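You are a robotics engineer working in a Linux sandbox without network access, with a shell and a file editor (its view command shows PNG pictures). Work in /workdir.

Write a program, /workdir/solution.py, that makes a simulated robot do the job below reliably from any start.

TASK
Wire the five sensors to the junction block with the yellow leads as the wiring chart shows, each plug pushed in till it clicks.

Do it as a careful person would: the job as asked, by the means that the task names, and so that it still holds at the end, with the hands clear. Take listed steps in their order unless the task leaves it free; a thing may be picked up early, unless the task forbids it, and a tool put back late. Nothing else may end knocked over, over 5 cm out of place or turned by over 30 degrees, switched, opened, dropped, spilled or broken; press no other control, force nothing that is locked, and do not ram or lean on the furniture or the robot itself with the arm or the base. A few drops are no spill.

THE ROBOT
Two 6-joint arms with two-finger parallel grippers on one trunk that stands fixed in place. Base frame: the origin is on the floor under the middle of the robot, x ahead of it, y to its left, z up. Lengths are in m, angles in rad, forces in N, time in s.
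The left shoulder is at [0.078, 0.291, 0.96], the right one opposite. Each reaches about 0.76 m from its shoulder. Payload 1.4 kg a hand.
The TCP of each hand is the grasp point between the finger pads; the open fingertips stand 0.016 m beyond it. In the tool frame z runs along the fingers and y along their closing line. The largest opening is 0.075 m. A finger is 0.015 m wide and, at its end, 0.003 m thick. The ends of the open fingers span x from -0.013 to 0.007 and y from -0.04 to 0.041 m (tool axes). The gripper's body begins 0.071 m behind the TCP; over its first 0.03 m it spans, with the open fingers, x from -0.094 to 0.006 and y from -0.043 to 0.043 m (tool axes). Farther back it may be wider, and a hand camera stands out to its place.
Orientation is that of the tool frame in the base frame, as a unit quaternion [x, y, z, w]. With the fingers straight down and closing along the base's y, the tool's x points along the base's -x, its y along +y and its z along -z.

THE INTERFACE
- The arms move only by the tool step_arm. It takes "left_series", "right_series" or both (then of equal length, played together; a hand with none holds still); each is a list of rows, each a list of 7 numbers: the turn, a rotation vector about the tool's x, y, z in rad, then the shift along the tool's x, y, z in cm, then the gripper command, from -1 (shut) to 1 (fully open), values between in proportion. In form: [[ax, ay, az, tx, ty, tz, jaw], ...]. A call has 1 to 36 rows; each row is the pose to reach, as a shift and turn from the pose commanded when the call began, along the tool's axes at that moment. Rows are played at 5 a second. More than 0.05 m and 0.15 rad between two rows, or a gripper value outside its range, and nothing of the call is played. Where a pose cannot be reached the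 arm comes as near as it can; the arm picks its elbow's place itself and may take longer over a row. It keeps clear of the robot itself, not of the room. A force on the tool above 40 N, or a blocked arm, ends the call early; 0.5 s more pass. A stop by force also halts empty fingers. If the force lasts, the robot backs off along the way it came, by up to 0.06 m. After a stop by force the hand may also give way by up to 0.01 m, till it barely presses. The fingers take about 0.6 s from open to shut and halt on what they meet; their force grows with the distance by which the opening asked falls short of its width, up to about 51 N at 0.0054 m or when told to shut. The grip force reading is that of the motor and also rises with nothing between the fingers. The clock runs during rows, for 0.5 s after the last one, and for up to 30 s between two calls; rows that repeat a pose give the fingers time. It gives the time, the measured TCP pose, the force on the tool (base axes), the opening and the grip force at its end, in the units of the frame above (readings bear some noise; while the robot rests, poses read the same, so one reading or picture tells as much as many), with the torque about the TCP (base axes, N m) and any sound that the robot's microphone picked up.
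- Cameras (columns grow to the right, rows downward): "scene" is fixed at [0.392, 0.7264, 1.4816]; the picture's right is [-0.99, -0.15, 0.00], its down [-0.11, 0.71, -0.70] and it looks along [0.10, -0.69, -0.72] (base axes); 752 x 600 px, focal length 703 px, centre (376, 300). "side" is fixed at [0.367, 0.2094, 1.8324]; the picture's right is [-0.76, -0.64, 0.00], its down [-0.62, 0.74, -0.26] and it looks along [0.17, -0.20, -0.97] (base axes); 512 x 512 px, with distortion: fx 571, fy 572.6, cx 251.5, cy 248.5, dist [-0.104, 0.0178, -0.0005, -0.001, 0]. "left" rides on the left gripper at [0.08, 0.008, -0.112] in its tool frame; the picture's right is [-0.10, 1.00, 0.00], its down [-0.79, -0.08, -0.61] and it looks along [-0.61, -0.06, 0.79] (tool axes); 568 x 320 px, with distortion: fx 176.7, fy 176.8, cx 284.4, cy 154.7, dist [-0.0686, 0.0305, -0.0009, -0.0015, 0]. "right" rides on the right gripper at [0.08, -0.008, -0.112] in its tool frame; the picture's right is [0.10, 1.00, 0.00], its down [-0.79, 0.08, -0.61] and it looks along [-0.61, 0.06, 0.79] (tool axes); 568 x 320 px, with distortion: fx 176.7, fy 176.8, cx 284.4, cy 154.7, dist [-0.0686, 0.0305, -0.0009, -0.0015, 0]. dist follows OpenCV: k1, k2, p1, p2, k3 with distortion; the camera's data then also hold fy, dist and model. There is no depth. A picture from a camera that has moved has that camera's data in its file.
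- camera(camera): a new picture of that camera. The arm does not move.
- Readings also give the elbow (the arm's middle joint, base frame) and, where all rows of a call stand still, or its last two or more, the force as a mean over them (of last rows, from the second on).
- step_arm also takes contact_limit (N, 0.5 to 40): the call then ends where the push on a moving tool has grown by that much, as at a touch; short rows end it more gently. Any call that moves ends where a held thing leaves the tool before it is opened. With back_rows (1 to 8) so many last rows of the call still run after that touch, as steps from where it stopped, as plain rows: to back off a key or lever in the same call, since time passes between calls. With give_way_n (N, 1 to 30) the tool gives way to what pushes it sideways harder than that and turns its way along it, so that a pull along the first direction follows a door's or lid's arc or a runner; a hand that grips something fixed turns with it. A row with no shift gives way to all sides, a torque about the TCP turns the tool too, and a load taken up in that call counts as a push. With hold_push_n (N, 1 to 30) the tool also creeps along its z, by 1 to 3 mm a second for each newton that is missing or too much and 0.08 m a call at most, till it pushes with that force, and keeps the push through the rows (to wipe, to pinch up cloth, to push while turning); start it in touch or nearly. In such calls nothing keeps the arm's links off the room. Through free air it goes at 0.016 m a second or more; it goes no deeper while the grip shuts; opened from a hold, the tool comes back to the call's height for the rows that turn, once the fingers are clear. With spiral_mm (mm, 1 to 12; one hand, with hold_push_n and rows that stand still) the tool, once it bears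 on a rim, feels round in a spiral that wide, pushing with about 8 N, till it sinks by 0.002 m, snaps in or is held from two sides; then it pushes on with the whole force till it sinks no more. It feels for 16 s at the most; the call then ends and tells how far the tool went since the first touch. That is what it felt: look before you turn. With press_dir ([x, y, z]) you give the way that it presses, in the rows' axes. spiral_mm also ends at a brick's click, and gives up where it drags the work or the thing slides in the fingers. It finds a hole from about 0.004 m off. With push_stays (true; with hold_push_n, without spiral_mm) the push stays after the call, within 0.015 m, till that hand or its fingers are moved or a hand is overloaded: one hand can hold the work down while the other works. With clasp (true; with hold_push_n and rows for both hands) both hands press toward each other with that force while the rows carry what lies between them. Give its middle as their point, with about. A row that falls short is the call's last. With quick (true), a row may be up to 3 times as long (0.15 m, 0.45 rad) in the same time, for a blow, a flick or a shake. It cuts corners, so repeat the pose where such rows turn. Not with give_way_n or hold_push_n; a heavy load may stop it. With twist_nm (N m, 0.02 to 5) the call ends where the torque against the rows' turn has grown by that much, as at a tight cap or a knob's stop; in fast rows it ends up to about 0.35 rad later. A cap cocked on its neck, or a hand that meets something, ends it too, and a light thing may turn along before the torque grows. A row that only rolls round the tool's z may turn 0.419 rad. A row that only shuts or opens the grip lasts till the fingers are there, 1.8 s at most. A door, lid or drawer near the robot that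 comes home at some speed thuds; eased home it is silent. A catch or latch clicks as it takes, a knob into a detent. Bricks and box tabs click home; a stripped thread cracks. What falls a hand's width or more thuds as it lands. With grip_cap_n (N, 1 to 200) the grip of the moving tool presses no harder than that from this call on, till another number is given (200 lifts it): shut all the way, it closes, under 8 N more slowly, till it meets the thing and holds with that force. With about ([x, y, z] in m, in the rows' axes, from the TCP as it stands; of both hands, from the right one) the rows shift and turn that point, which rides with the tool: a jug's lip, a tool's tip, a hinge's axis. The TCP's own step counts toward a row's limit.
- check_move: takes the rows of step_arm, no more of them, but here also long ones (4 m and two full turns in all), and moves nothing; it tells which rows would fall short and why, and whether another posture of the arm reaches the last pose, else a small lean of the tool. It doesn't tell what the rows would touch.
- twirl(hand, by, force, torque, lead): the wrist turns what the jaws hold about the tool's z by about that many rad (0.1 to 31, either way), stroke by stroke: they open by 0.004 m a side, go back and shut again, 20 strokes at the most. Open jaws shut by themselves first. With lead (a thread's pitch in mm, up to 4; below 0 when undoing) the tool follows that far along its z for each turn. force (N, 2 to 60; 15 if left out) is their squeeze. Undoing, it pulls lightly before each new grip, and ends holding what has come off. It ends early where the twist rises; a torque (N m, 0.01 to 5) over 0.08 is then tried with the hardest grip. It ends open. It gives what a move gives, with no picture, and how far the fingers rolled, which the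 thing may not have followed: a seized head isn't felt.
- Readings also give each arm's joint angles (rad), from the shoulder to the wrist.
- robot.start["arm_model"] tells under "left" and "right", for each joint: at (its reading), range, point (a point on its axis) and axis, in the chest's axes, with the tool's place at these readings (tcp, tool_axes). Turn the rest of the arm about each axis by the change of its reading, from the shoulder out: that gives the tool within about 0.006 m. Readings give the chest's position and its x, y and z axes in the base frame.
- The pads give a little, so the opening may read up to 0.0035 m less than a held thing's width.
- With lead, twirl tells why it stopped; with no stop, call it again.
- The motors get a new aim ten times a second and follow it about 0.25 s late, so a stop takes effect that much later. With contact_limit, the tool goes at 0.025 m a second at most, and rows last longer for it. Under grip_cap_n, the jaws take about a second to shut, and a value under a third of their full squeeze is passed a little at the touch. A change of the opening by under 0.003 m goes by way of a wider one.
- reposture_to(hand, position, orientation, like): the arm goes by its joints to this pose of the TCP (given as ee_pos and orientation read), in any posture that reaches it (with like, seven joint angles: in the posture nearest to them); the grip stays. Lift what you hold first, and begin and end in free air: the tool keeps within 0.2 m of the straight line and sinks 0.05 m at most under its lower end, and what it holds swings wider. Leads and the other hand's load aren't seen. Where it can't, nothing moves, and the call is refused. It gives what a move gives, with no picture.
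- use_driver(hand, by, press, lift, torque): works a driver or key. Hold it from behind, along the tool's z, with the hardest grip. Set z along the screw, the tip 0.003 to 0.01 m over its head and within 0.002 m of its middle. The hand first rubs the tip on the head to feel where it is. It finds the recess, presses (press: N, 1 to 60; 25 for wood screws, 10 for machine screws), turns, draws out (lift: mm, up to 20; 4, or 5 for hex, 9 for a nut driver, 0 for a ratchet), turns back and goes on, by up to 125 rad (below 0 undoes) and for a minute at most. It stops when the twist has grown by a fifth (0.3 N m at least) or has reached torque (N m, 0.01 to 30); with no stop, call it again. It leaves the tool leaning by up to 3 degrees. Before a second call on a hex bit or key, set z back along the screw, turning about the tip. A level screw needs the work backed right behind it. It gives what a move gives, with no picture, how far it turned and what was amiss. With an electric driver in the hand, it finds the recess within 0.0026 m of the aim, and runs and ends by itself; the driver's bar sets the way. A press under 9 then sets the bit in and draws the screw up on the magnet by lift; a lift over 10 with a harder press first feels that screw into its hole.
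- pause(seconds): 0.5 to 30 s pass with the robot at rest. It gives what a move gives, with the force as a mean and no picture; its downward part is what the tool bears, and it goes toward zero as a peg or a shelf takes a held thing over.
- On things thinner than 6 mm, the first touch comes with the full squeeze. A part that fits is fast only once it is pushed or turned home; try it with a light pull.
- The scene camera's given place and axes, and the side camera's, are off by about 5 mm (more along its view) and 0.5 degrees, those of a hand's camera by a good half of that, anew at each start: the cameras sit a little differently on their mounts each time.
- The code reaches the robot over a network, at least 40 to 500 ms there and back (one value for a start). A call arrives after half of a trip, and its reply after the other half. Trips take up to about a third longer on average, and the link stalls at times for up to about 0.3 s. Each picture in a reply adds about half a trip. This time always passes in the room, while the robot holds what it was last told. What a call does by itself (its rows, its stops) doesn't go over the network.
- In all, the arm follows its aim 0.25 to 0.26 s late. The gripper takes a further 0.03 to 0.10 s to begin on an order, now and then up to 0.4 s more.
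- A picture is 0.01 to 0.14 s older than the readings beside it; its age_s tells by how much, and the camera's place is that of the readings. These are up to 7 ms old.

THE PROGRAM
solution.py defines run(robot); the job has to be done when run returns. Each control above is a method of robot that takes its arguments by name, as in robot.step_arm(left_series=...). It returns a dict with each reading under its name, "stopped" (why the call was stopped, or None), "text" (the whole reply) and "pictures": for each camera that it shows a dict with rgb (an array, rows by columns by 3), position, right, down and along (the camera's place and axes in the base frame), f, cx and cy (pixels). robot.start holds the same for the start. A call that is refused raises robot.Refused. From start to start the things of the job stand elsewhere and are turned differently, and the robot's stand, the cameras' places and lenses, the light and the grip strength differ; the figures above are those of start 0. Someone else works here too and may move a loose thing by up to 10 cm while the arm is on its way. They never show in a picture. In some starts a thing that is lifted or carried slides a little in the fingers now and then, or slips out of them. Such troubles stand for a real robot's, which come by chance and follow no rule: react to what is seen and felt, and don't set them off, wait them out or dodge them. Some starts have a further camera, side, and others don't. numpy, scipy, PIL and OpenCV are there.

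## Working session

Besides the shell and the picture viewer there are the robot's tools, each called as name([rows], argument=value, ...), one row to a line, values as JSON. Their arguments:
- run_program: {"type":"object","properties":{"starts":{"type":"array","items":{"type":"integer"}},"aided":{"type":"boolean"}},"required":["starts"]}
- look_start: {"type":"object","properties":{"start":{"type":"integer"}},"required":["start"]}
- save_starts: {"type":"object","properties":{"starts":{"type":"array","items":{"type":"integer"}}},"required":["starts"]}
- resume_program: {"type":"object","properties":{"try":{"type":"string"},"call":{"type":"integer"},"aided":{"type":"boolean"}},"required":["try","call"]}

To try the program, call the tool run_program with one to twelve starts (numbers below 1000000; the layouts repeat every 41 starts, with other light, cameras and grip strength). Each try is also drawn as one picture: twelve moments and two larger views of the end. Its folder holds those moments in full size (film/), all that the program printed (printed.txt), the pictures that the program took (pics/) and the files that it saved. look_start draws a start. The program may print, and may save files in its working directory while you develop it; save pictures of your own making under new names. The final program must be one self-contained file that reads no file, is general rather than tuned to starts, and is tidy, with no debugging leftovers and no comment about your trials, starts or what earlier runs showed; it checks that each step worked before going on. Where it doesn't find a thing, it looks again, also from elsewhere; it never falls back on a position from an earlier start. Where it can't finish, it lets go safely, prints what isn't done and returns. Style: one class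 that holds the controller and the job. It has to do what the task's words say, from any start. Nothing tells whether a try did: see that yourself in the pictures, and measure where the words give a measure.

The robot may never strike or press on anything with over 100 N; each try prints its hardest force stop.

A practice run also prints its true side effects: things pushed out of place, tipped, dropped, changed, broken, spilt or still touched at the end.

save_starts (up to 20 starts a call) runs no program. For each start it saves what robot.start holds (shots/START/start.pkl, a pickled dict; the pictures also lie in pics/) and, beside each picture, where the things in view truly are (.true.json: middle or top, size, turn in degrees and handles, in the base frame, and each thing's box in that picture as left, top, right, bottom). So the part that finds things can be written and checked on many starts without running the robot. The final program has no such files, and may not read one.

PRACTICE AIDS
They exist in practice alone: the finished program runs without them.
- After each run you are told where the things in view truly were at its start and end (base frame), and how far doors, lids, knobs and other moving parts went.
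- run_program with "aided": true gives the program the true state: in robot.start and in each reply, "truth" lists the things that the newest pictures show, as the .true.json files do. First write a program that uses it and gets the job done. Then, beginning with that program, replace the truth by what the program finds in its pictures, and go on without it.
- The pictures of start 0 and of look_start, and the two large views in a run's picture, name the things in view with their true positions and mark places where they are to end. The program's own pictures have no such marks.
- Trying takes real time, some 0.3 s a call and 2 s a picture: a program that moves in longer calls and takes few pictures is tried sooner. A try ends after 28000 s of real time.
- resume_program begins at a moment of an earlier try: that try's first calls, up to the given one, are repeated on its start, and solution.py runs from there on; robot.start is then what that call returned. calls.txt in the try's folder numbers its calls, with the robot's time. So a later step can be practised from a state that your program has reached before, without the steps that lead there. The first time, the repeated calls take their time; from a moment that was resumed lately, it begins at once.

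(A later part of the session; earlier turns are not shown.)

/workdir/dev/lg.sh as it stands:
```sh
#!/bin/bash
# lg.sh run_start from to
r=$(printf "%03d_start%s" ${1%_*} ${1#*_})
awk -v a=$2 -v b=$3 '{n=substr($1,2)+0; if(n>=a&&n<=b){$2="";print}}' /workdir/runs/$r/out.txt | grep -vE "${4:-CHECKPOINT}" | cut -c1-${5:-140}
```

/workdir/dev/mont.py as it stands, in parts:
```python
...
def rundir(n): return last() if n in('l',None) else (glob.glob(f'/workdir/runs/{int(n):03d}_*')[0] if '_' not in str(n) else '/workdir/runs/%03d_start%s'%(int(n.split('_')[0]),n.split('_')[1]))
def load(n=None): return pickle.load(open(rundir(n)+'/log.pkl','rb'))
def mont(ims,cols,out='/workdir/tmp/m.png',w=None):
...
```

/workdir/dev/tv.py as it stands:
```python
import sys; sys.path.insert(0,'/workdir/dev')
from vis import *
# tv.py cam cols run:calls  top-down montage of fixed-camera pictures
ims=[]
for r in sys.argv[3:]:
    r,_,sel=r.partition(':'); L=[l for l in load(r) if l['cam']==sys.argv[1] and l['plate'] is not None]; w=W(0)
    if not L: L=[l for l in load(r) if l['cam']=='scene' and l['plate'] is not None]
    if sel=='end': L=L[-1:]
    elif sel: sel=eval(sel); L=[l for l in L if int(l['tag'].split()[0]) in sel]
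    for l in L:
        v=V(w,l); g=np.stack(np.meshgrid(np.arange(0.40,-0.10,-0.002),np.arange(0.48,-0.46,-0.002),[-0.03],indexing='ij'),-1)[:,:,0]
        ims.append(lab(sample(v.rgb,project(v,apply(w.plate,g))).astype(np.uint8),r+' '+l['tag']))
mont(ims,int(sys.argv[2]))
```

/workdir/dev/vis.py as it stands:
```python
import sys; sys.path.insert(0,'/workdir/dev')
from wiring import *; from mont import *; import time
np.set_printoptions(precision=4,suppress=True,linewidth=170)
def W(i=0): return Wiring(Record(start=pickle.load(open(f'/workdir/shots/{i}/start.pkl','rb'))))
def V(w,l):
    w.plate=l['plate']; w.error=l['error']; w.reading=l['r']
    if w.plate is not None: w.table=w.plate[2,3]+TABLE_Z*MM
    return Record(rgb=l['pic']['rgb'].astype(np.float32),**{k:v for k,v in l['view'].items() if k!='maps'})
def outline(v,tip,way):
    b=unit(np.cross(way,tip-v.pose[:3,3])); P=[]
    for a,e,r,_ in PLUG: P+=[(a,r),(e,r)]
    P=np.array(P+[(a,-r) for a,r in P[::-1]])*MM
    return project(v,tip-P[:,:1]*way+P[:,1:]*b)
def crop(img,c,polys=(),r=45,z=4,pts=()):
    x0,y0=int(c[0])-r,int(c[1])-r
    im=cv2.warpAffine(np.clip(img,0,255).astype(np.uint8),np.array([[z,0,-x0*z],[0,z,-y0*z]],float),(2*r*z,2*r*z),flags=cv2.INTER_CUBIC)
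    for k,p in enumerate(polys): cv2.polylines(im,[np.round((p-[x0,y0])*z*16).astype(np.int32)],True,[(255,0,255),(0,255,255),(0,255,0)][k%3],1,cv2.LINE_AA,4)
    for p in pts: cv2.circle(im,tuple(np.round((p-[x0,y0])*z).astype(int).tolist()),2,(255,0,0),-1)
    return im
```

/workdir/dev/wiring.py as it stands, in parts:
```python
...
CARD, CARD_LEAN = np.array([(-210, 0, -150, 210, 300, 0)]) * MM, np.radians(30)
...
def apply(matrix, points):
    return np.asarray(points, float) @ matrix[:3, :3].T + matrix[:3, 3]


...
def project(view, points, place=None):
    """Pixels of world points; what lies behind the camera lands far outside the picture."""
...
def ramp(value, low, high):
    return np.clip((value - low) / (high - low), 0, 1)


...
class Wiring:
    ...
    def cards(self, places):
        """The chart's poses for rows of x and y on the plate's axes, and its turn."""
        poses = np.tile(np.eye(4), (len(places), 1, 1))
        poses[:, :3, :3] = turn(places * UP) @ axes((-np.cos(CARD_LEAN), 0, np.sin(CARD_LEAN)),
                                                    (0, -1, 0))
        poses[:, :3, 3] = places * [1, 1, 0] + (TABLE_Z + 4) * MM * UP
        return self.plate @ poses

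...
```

View /workdir/tmp/m.png

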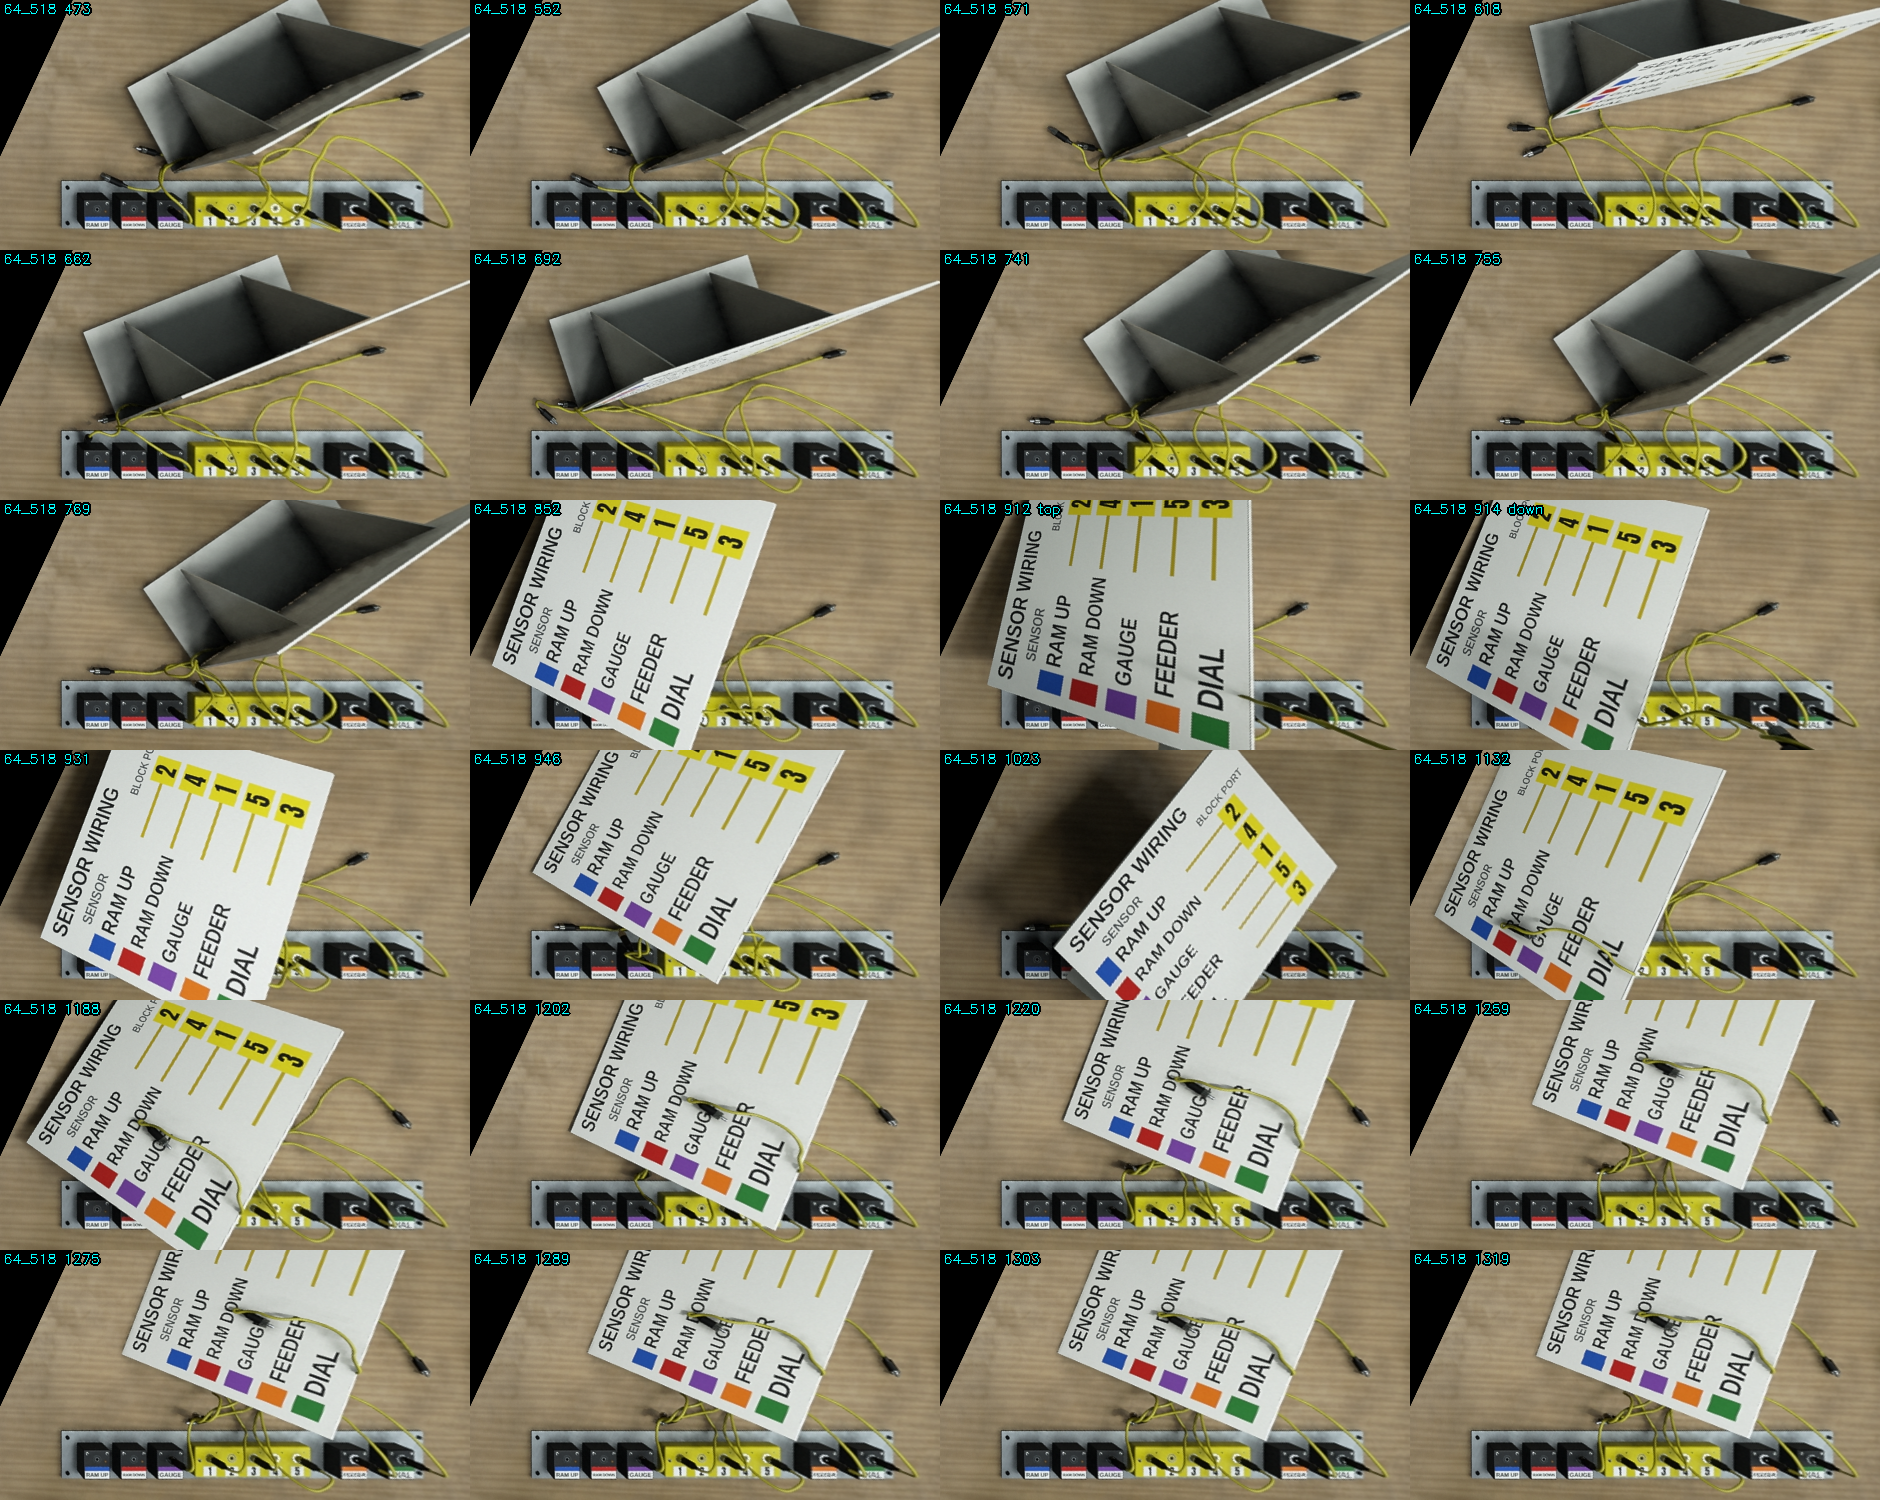

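```bash
cd /workdir && dev/lg.sh 64_518 26 82 'CHECKPOINT|gentle|look' 200; dev/lg.sh 64_518 330 430 'CHECKPOINT|gentle|lifted|flat est|again est|over est|press|look|landed|touch|survey 1|CLEAR' 200; python dev/tv.py scene 4 '64_518:range(20,430)'
```

```text
[26  chart [ 0.2895 -0.0942 0.0815] 0.5675 [7.7392 8.4252] [4 3 2 1 0] [2 4 0 3 1]
[27  survey 1 sure 4s
[27  FREE [ 0.3233 0.2419 -0.0255] [0.1608 0.987 0. ] left ((0.0), 0, (-0.26), (0.39))
[30  pick fit [ 0.3207 0.2401 -0.0255] [0.1752 0.9845 0. ] 0.6275
[32  pick fit [ 0.3221 0.2424 -0.0255] [0.1762 0.9844 0. ] 0.5481
[38  landed [-0.3 -0.1 -3.3] [0.1 0.2 0. ] [-1.4 -1.1 0.9]
[39  pushed [-0.3 0.3 -3. ] [-0.2 -0.1 0.2]
[41  shut 0.013 45.3 [-1.2 0.4 -4.1] [-0.1 0.1 0.1]
[42  plan pull [ 0. 0.3 -0.6 0.0548 0.064 ]
[42  draw [-0.949 0.3153 0. ] 0.1367
[45  chart lost 0.3559
[47  chart lost 0.2484
[49  chart lost 0.2716
[51  chart lost 0.3224
[51  freed True [ 0.1 0.1753 -0.0255] [ 0.11 0.18 -0.016]
[58  chart lost 0.3238
[59  chart lost 0.3232
[60  survey 1 UNSURE 175,116:m0.35l9 3s
[70  survey 5 sure 6s
[71  survey 1 UNSURE 215,-390:m0.53l2 single 1s
[81  survey 5 sure 9s
[81  PLUG 4 [ 0.0894 0.3734 -0.0255] [0.0294 0.9996 0. ] ('left', (0.0), 0.35, (0.0))
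[334  survey 5 sure 5s
[334  PLUG 0 [ 0.155 -0.2872 -0.0255] [ 0.0402 -0.9992 0. ] ('right', (0.0), 0.35, (0.0))
[336  pick fit [ 0.156 -0.2853 -0.0255] [-0.0204 -0.9998 0. ] 0.5195
[339  pick fit [ 0.1555 -0.2859 -0.0255] [-0.0207 -0.9998 0. ] 0.4531
[344  shut 0.0126 32.8 [-0.2 -1. -1.6] [-0.2 0. -0.3]
[346  seen est [31. 0.2 20.1] 73 0.27 tilt 93
[346  pivot plan (0, 0, 0.18)
[360  felt [1.2 0.9 0.7 1.2 0.7 1. 0.7 1.3 0.9 1.2 1.1 0.6 1.2 0.1]
[370  pivot 3.8 [19. 13.3 3.3 0.8 -2.6 -6.8] 6.0
[375  walled est [ 1.5 -0.4 44.8] 15 0.18 tilt 6
[390  >> step_arm heard: snap
[406  survey 5 UNSURE margin 3 4s
[406  SHIFT [ 0.1128 0.227 -0.0255] 'left' ((0.0), 0, (0.0)) [ 0.11 0.3 -0.0255] [0.0023 1. 0. ]
[408  pick fit [ 0.1097 0.2277 -0.0255] [-0.5923 0.8057 0. ] 0.5226
[411  pick fit [ 0.1094 0.2283 -0.0255] [-0.549 0.8358 0. ] 0.3732
[416  shut 0.013 47.2 [-1.7 -0.2 -2.3] [-0. 0.5 0.3]
[425  PLUG 7 [ 0.131 0.2578 -0.0255] [0.1617 0.9868 0. ] ('left', (0.0), 0.35, (0.0))
[427  pick fit [ 0.1343 0.259 -0.0255] [0.1473 0.9891 0. ] 0.4121
[430  pick fit [ 0.1343 0.2579 -0.0255] [0.0877 0.9961 0. ] 0.3575
```

View /workdir/tmp/m.png

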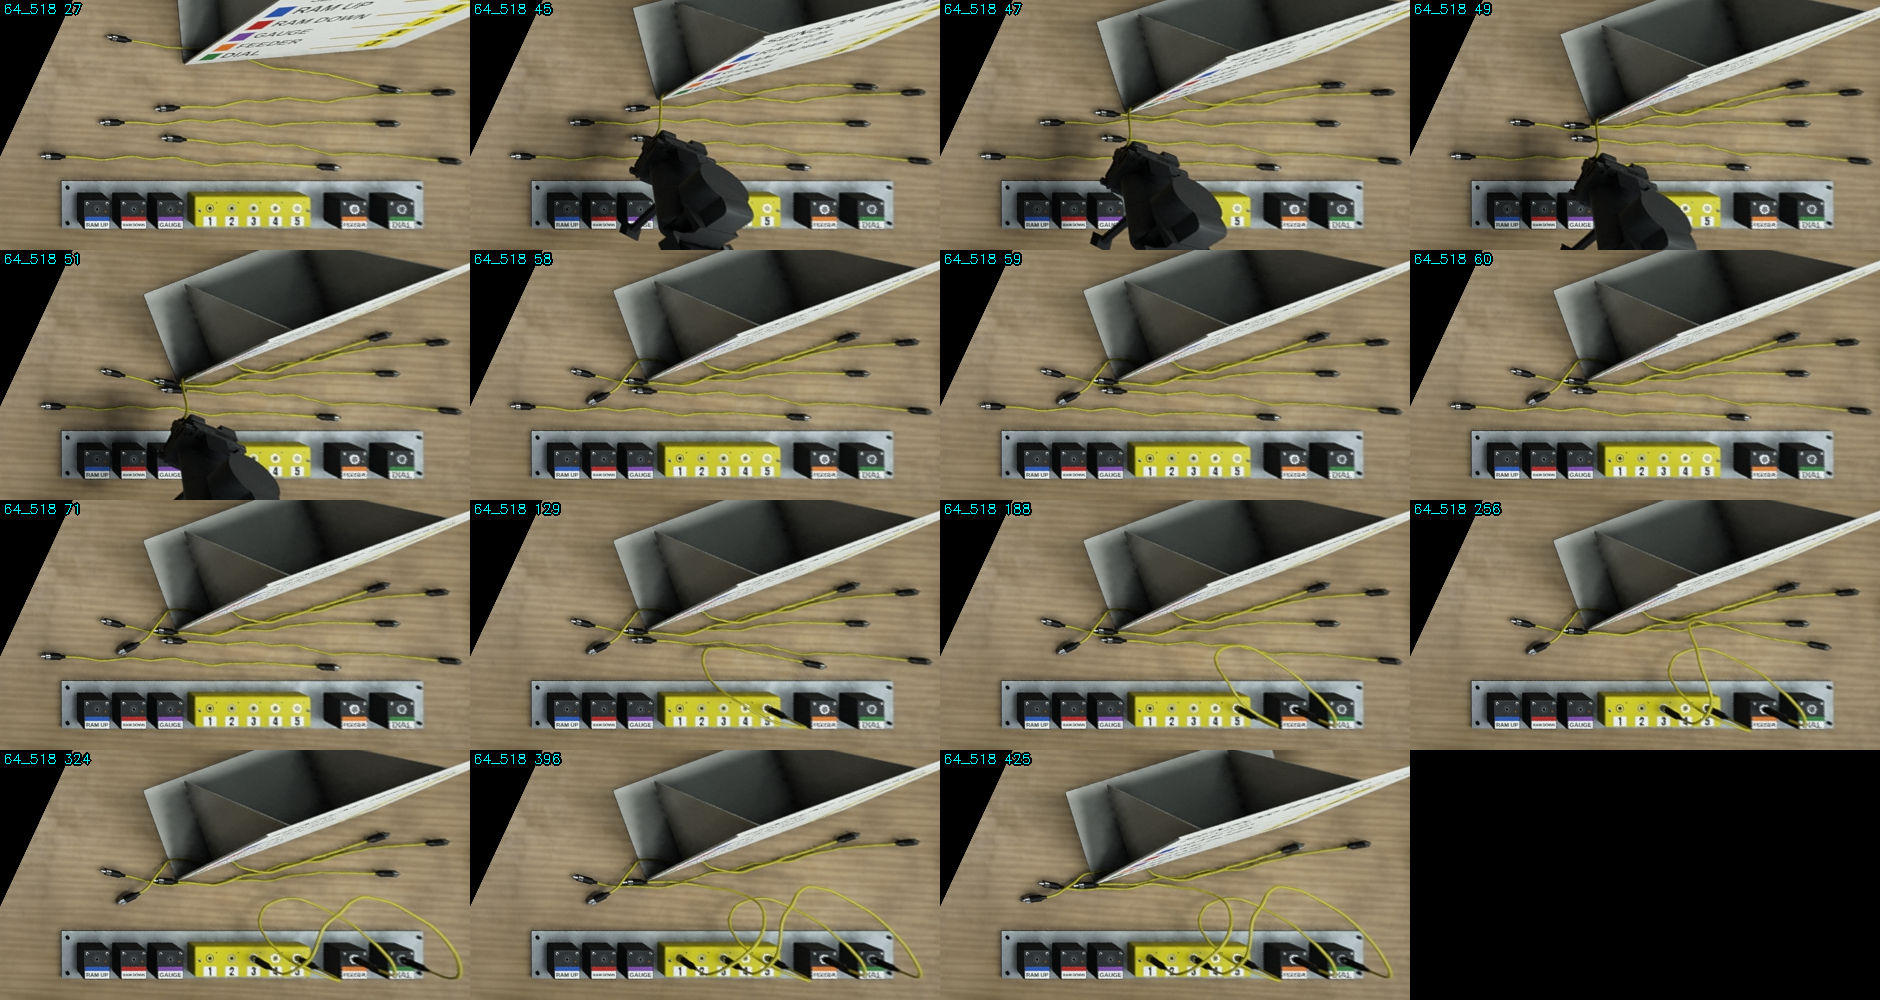

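```bash
cd /workdir && python - <<'EOF'
import json
for i in (518,507):
  for t in json.load(open(f'shots/{i}/pics/000_scene.true.json')) if isinstance(json.load(open(f'shots/{i}/pics/000_scene.true.json')),list) else json.load(open(f'shots/{i}/pics/000_scene.true.json')).get('things'):
    if 'chart' in t['name']: print(t)
EOF
grep -l "FREE" runs/05[789]*/out.txt runs/064*/out.txt; grep -c "chart lost" runs/05[789]*/out.txt runs/064*/out.txt | grep -v ':0'; grep -n "DEV" src/35_chart.py src/65_free.py | cut -c1-170; for s in 95 502 527; do python dev/sm.py 64 $s | grep -vE '^[0-9]+ P[0-9][lr] -?[0-9]+,-?[0-9]+ o1[0-9.]+( c)? v[-0-9.]+ p OK( c)?$' | cut -c1-200; done
```

```text
{'name': 'wiring chart', 'centre': [0.701, -0.098, 0.873], 'size': [0.42, 0.193, 0.265], 'yaw': -85.0, 'tilt': 0, 'foot_top_z': [0.74, 1.005], 'box': [31, 116, 283, 470]}
runs/057_start26/out.txt
runs/057_start29/out.txt
runs/058_start39/out.txt
runs/058_start40/out.txt
runs/059_start101/out.txt
runs/059_start86/out.txt
runs/059_start97/out.txt
runs/059_start99/out.txt
runs/064_start507/out.txt
runs/064_start511/out.txt
runs/064_start518/out.txt
runs/064_start531/out.txt
runs/064_start537/out.txt
runs/064_start518/out.txt:6
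src/35_chart.py:37:                self.p('follow', np.round(1000 * (place - self.place0)), round(match, 2))  #DEV
src/35_chart.py:39:        self.p('chart lost', match)  #DEV
src/35_chart.py:70:        self.p('chart', place, match, np.diff(np.sort(totals)[:, -2:]).ravel(), *orders[totals.argmax(1)])  #DEV
src/35_chart.py:75:        self.place0 = place  #DEV
src/65_free.py:57:            if options[-1][0] <= min(o[0] for o in options): note = (yaw, lean, tilt, apart, room)  #DEV
src/65_free.py:58:        self.p('plan pull', np.array(note))  #DEV
src/65_free.py:99:            self.p('peel', force, tensions[-1], distance(tool[:3, 3], corner), self.err(other, stop)[0], self.force(hand), self.opening(hand), self.room
src/65_free.py:119:            self.p('peeled', 1)  #DEV
src/65_free.py:141:                self.p('rake', *self.err(hand, tool), round(tool[2, 2], 2))  #DEV
src/65_free.py:150:        self.p('FREE', self.on_plate(plug.waist), plug.way, hand, style and (style.yaw, style.tilt, style.lean, style.cost))  #DEV
src/65_free.py:161:        self.p('draw', way, length)  #DEV
src/65_free.py:170:        self.p('freed', free, self.on_plate(plug.waist), self.on_plate(goal[:3, 3]))  #DEV
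== 064_start95
126 Sr 87,-125 o12.2 c
162 P0r 84,-295 high o12.9 v-2.4 p p p p p p p c
363 P0r 86,-229 o12.2 c v0.2 p p p p p p p
597 Sr 134,-80 {stopped in row 1 (right hand): the force on the tool passed } o6.6 c
638 Sr 148,-69 o12.5 c c
691 P2r 83,-129 c
776 Sr 72,-358 o12.2
930 P7l 170,316
1042 Sl 217,216 o12.9
1108 Sr 222,-137 o12.9 c
1202 P5l 192,320 o12.5 c v-2. p OK [1266 1872s
== 64_start502
96 P7l 55,208 high o12.3 v-2.2 p OK
195 P8r 139,-202 high o12.9 v-6.3 p OK
254 Sr 238,-333 o12.9
285 P3r 106,-381 high o12.6 c v-4.7 p OK
568 P1r 143,-175 high o11.2 LEFT c
673 Sl 73,87 o12.6 c c
730 Sl 41,262 o12.3 c
771 P5l 80,363 o12.3 LEFT v3.9
817 P5l 67,273 o12.6 c LEFT v1.3
878 Sl 152,322 o12.9 c
921 P5l 78,336 o12.9 LEFT v14.1
967 P5l 61,226 o12.9 c
1013 REPLUGl 77,333 {heard: pop} c p OK
1085 Sl 88,128 o12.3 c
1117 P5l 84,396 o12.9 c v-3.3 p p OK AGAIN c AGAIN c AGAIN c AGAIN c AGAIN c AGAIN c AGAIN c AGAIN c [1420 2213s
== 64_start527
48 REHANGr 195,143 high o13.0 c
127 P4r 135,-337 o13.0 LEFT v2.7
172 P4r 61,-64 o12.5 v0.4 p p p p
309 Sr 106,-185 o12.2
330 P4r 111,-258 o12.2 v-0.3 p p p p p p p
601 P8r 78,-304 high o12.7 v-1.9 p OK
711 Sr -62,-179 o13.0 c
804 P0r 50,-324 high o12.2 c v-1.8 p OK
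874 P7l 129,199 high o12.0 v-3.2 p OK
993 P6l 147,260 high o12.2 c v-3. p OK
1123 P5l 155,339 o12.2 v-2.2 p OK [1179 1748s
```

```bash
cd /workdir && cat > t73.py <<'EOF'
import sys,glob,os,json,re; sys.path.insert(0,'dev')
os.environ['OMP_NUM_THREADS']='1'; os.environ['OPENBLAS_NUM_THREADS']='1'
from vis import *
cv2.setNumThreads(1)
from multiprocessing import Pool
D=0.19
CORN=np.array([(x,y,z) for x in (-0.21,0.21) for y,z in ((0,0),(0.3,0),(D*np.sin(CARD_LEAN),-D*np.cos(CARD_LEAN)))])
def wooden(view):
    r,g,b=np.moveaxis(np.log(view.rgb+4),2,0)
    ok=(r-b>0.14)&(r-b<0.83)&(g<r-0.03)&(g>r-0.43)&(r>4.1)
    m=np.median((r-b)[ok])
    return ramp(r-b,0.4*m,0.75*m).astype(np.float32)
if __name__=='__main__':
    ims=[]
    for r,c in (('64_518',27),('64_507',27),('59_86',28),('64_511',28),('58_39',28),('59_99',28)):
        w=W(); L=[l for l in load(r) if l['cam'] in ('scene','side') and l['plate'] is not None][:2]
        line=[x for x in open(rundir(r)+'/out.txt') if ' chart [' in x][0]
        place=np.array(line.split('[')[2].split(']')[0].split(),float)
        for l in L[:1+(L[1]['cam']=='side')]:
            v=V(w,l); px=project(v,apply(w.cards(place[None])[0],CORN))
            im=(0.6*v.rgb+100*wooden(v)[...,None]*[1,0.5,0]).astype(np.uint8)
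            for a,b in ((0,1),(0,2),(3,4),(3,5),(0,3),(1,4),(2,5)): cv2.line(im,tuple(np.round(px[a]).astype(int).tolist()),tuple(np.round(px[b]).astype(int).tolist()),(0,255,255),1)
            ims.append(lab(im,r+l['cam']))
    mont(ims[:6],3,w=640)
EOF
python t73.py
```

```text
(no output)
```

View /workdir/tmp/m.png

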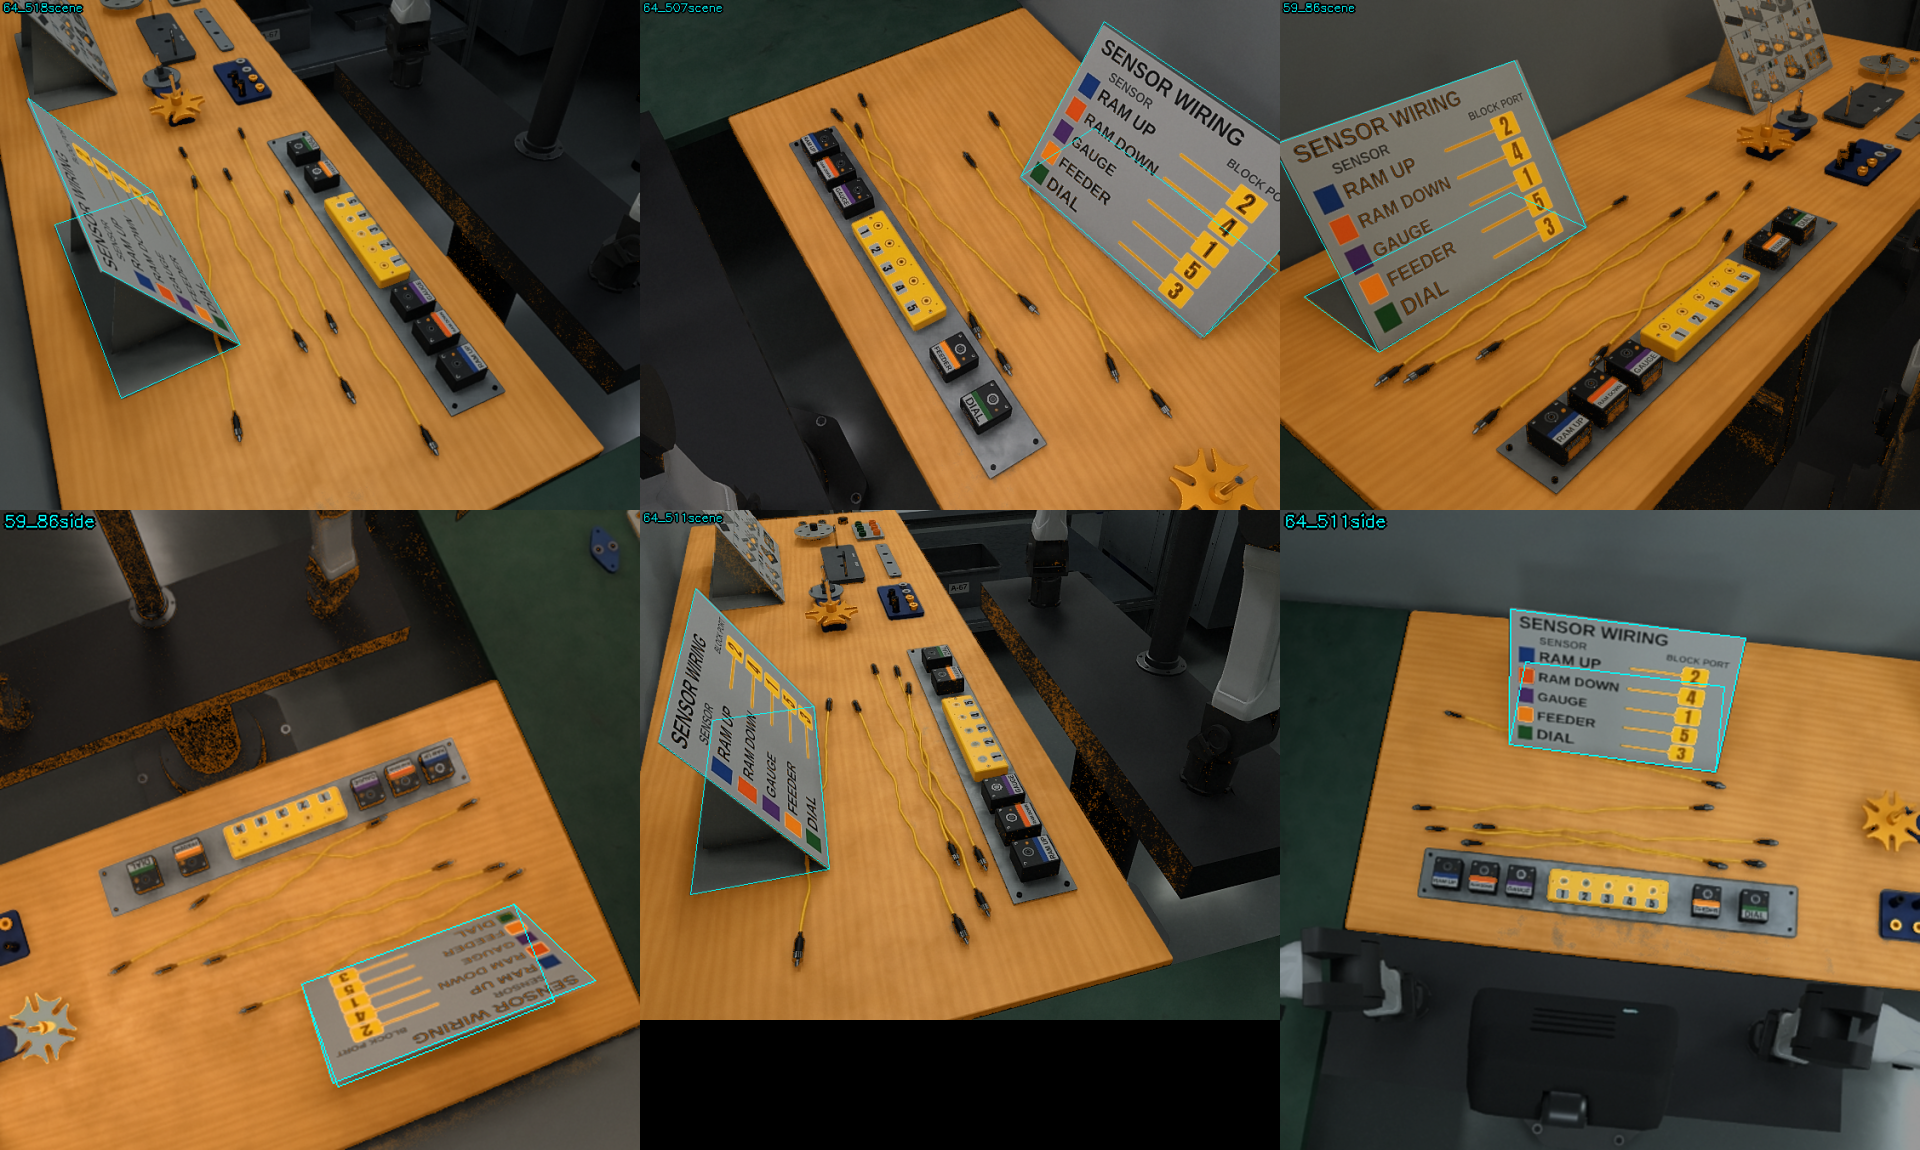

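```bash
cd /workdir && cat src/35_chart.py && cat t73.py
```

```text
    # ------------------------------------------------------------ the wiring chart

    def cards(self, places):
        """The chart's poses for rows of x and y on the plate's axes, and its turn."""
        poses = np.tile(np.eye(4), (len(places), 1, 1))
        poses[:, :3, :3] = turn(places * UP) @ axes((-np.cos(CARD_LEAN), 0, np.sin(CARD_LEAN)),
                                                    (0, -1, 0))
        poses[:, :3, 3] = places * [1, 1, 0] + (TABLE_Z + 4) * MM * UP
        return self.plate @ poses

    def fit_chart(self, views, place, spread, draws):
        """The place near this one where the chart's colours best match the views, and how well."""
        marks = [(SQUARE_X + d, d, 0) for d in (-10, 0, 10)] + [(x, 0, 2) for x in (-201, 170)]
        marks += [(DIGIT_X + 17 * a, 11 * b, 1) for a in (1, -1) for b in (1, -1)]
        marks = np.array([(x, y + d, kind) for x, d, kind in marks for y in ROW_Y])
        kinds, points = np.eye(3)[marks[:, 2]], marks * [MM, MM, 0]
        maps = [self.colour_maps(view.rgb) for view in views]
        maps = [blur(np.dstack([m[:YELLOW].max(0), m[YELLOW], 0.3 * m[WHITE]]), 1.5) for m in maps]

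        def score(offsets):
            cards = self.cards(place + offsets)
            world = points @ cards[:, :3, :3].transpose(0, 2, 1) + cards[:, None, :3, 3]
            seen = sum(sample(m, project(view, world)) for m, view in zip(maps, views))
            return np.sqrt((seen * kinds).sum(2) / len(views)).mean(1)

        offsets, match = self.climb(score, spread, draws)
        return place + offsets, match

    def follow_chart(self):
        """Find the chart again with the fixed cameras, in case it has moved."""
        views = [self.look(name) for name in self.cameras]
        for spread, draws in (([0.03, 0.03, 0.12], 1500), ([0.15, 0.15, 0.8], 30000)):
            place, match = self.fit_chart(views, self.chart_place, spread, draws)
            if match > 0.5:
                self.chart, self.chart_place = self.cards(place[None])[0], place
                self.p('follow', np.round(1000 * (place - self.place0)), round(match, 2))  #DEV
                return
        self.p('chart lost', match)  #DEV

    def read_rows(self, view, card):
        """For each row of the chart, how well it shows each colour and each digit."""
        patch = np.stack(np.meshgrid(np.arange(-20, 21), np.arange(-22, 23), [0]), -1)[:, :, 0]
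        glyphs = [blur(cv2.polylines(np.zeros((35, 27), np.float32), [np.add(digit, (13, 17))],
                                     False, 1, 5), 1.5) for digit in DIGITS]
        palette = np.log(np.array(list(COLOURS.values())[:YELLOW]) + 10)
        maps, votes = self.colour_maps(view.rgb), np.zeros((2, len(ROW_Y), 5))
        for row, y in enumerate(ROW_Y):
            square = project(view, apply(card, (0.3 * patch + (SQUARE_X, y, 0)) * MM))
            if sample(maps[:YELLOW].max(0), square).min() > 0.2:
                tint = np.log(sample(view.rgb, square).mean((0, 1)) + 10)
                votes[0, row] = np.exp(-(tint - palette).var(1) / 0.1)
            field = project(view, apply(card, (patch + (DIGIT_X, y, 0)) * MM))
            ink = -sample(view.rgb[..., :2].mean(2), field, np.nan)
            if np.isfinite(ink).all() and sample(maps[YELLOW], field).mean() > 0.25:
                fits = np.array([cv2.matchTemplate(ink, glyph, cv2.TM_CCOEFF_NORMED).max()
                                 for glyph in glyphs])
                votes[1, row] = ramp(fits.max(), 0.7, 0.9) * np.exp(25 * (fits - fits.max()))
        return votes

    def read_chart(self, views):
        """Find the chart and read which sensor goes to which port; True if beyond doubt."""
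        place, match = self.fit_chart(views, np.array([0.35, 0, 0]), [0.2, 0.3, 0.45], 30000)
        votes = np.zeros((2, len(ROW_Y), 5))
        for view in views:
            seen, _ = self.fit_chart([view], place, [0.015, 0.015, 0.04], 500)
            votes += self.read_rows(view, self.cards(seen[None])[0])
        orders = np.array(list(itertools.permutations(range(5))))
        totals = votes[:, np.arange(5), orders].sum(2)
        self.p('chart', place, match, np.diff(np.sort(totals)[:, -2:]).ravel(), *orders[totals.argmax(1)])  #DEV
        if np.diff(np.sort(totals)[:, -2:]).min() < 0.6:
            return False
        self.chart = self.chart_home = self.cards(place[None])[0]
        self.chart_place = place
        self.place0 = place  #DEV
        for colour, port in orders[totals.argmax(1)].T.tolist():
            self.wiring.update({SENSORS[colour]: port, port: SENSORS[colour]})
        return True
import sys,glob,os,json,re; sys.path.insert(0,'dev')
os.environ['OMP_NUM_THREADS']='1'; os.environ['OPENBLAS_NUM_THREADS']='1'
from vis import *
cv2.setNumThreads(1)
from multiprocessing import Pool
D=0.19
CORN=np.array([(x,y,z) for x in (-0.21,0.21) for y,z in ((0,0),(0.3,0),(D*np.sin(CARD_LEAN),-D*np.cos(CARD_LEAN)))])
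def wooden(view):
    r,g,b=np.moveaxis(np.log(view.rgb+4),2,0)
    ok=(r-b>0.14)&(r-b<0.83)&(g<r-0.03)&(g>r-0.43)&(r>4.1)
    m=np.median((r-b)[ok])
    return ramp(r-b,0.4*m,0.75*m).astype(np.float32)
if __name__=='__main__':
    ims=[]
    for r,c in (('64_518',27),('64_507',27),('59_86',28),('64_511',28),('58_39',28),('59_99',28)):
        w=W(); L=[l for l in load(r) if l['cam'] in ('scene','side') and l['plate'] is not None][:2]
        line=[x for x in open(rundir(r)+'/out.txt') if ' chart [' in x][0]
        place=np.array(line.split('[')[2].split(']')[0].split(),float)
        for l in L[:1+(L[1]['cam']=='side')]:
            v=V(w,l); px=project(v,apply(w.cards(place[None])[0],CORN))
            im=(0.6*v.rgb+100*wooden(v)[...,None]*[1,0.5,0]).astype(np.uint8)
            for a,b in ((0,1),(0,2),(3,4),(3,5),(0,3),(1,4),(2,5)): cv2.line(im,tuple(np.round(px[a]).astype(int).tolist()),tuple(np.round(px[b]).astype(int).tolist()),(0,255,255),1)
            ims.append(lab(im,r+l['cam']))
    mont(ims[:6],3,w=640)
```

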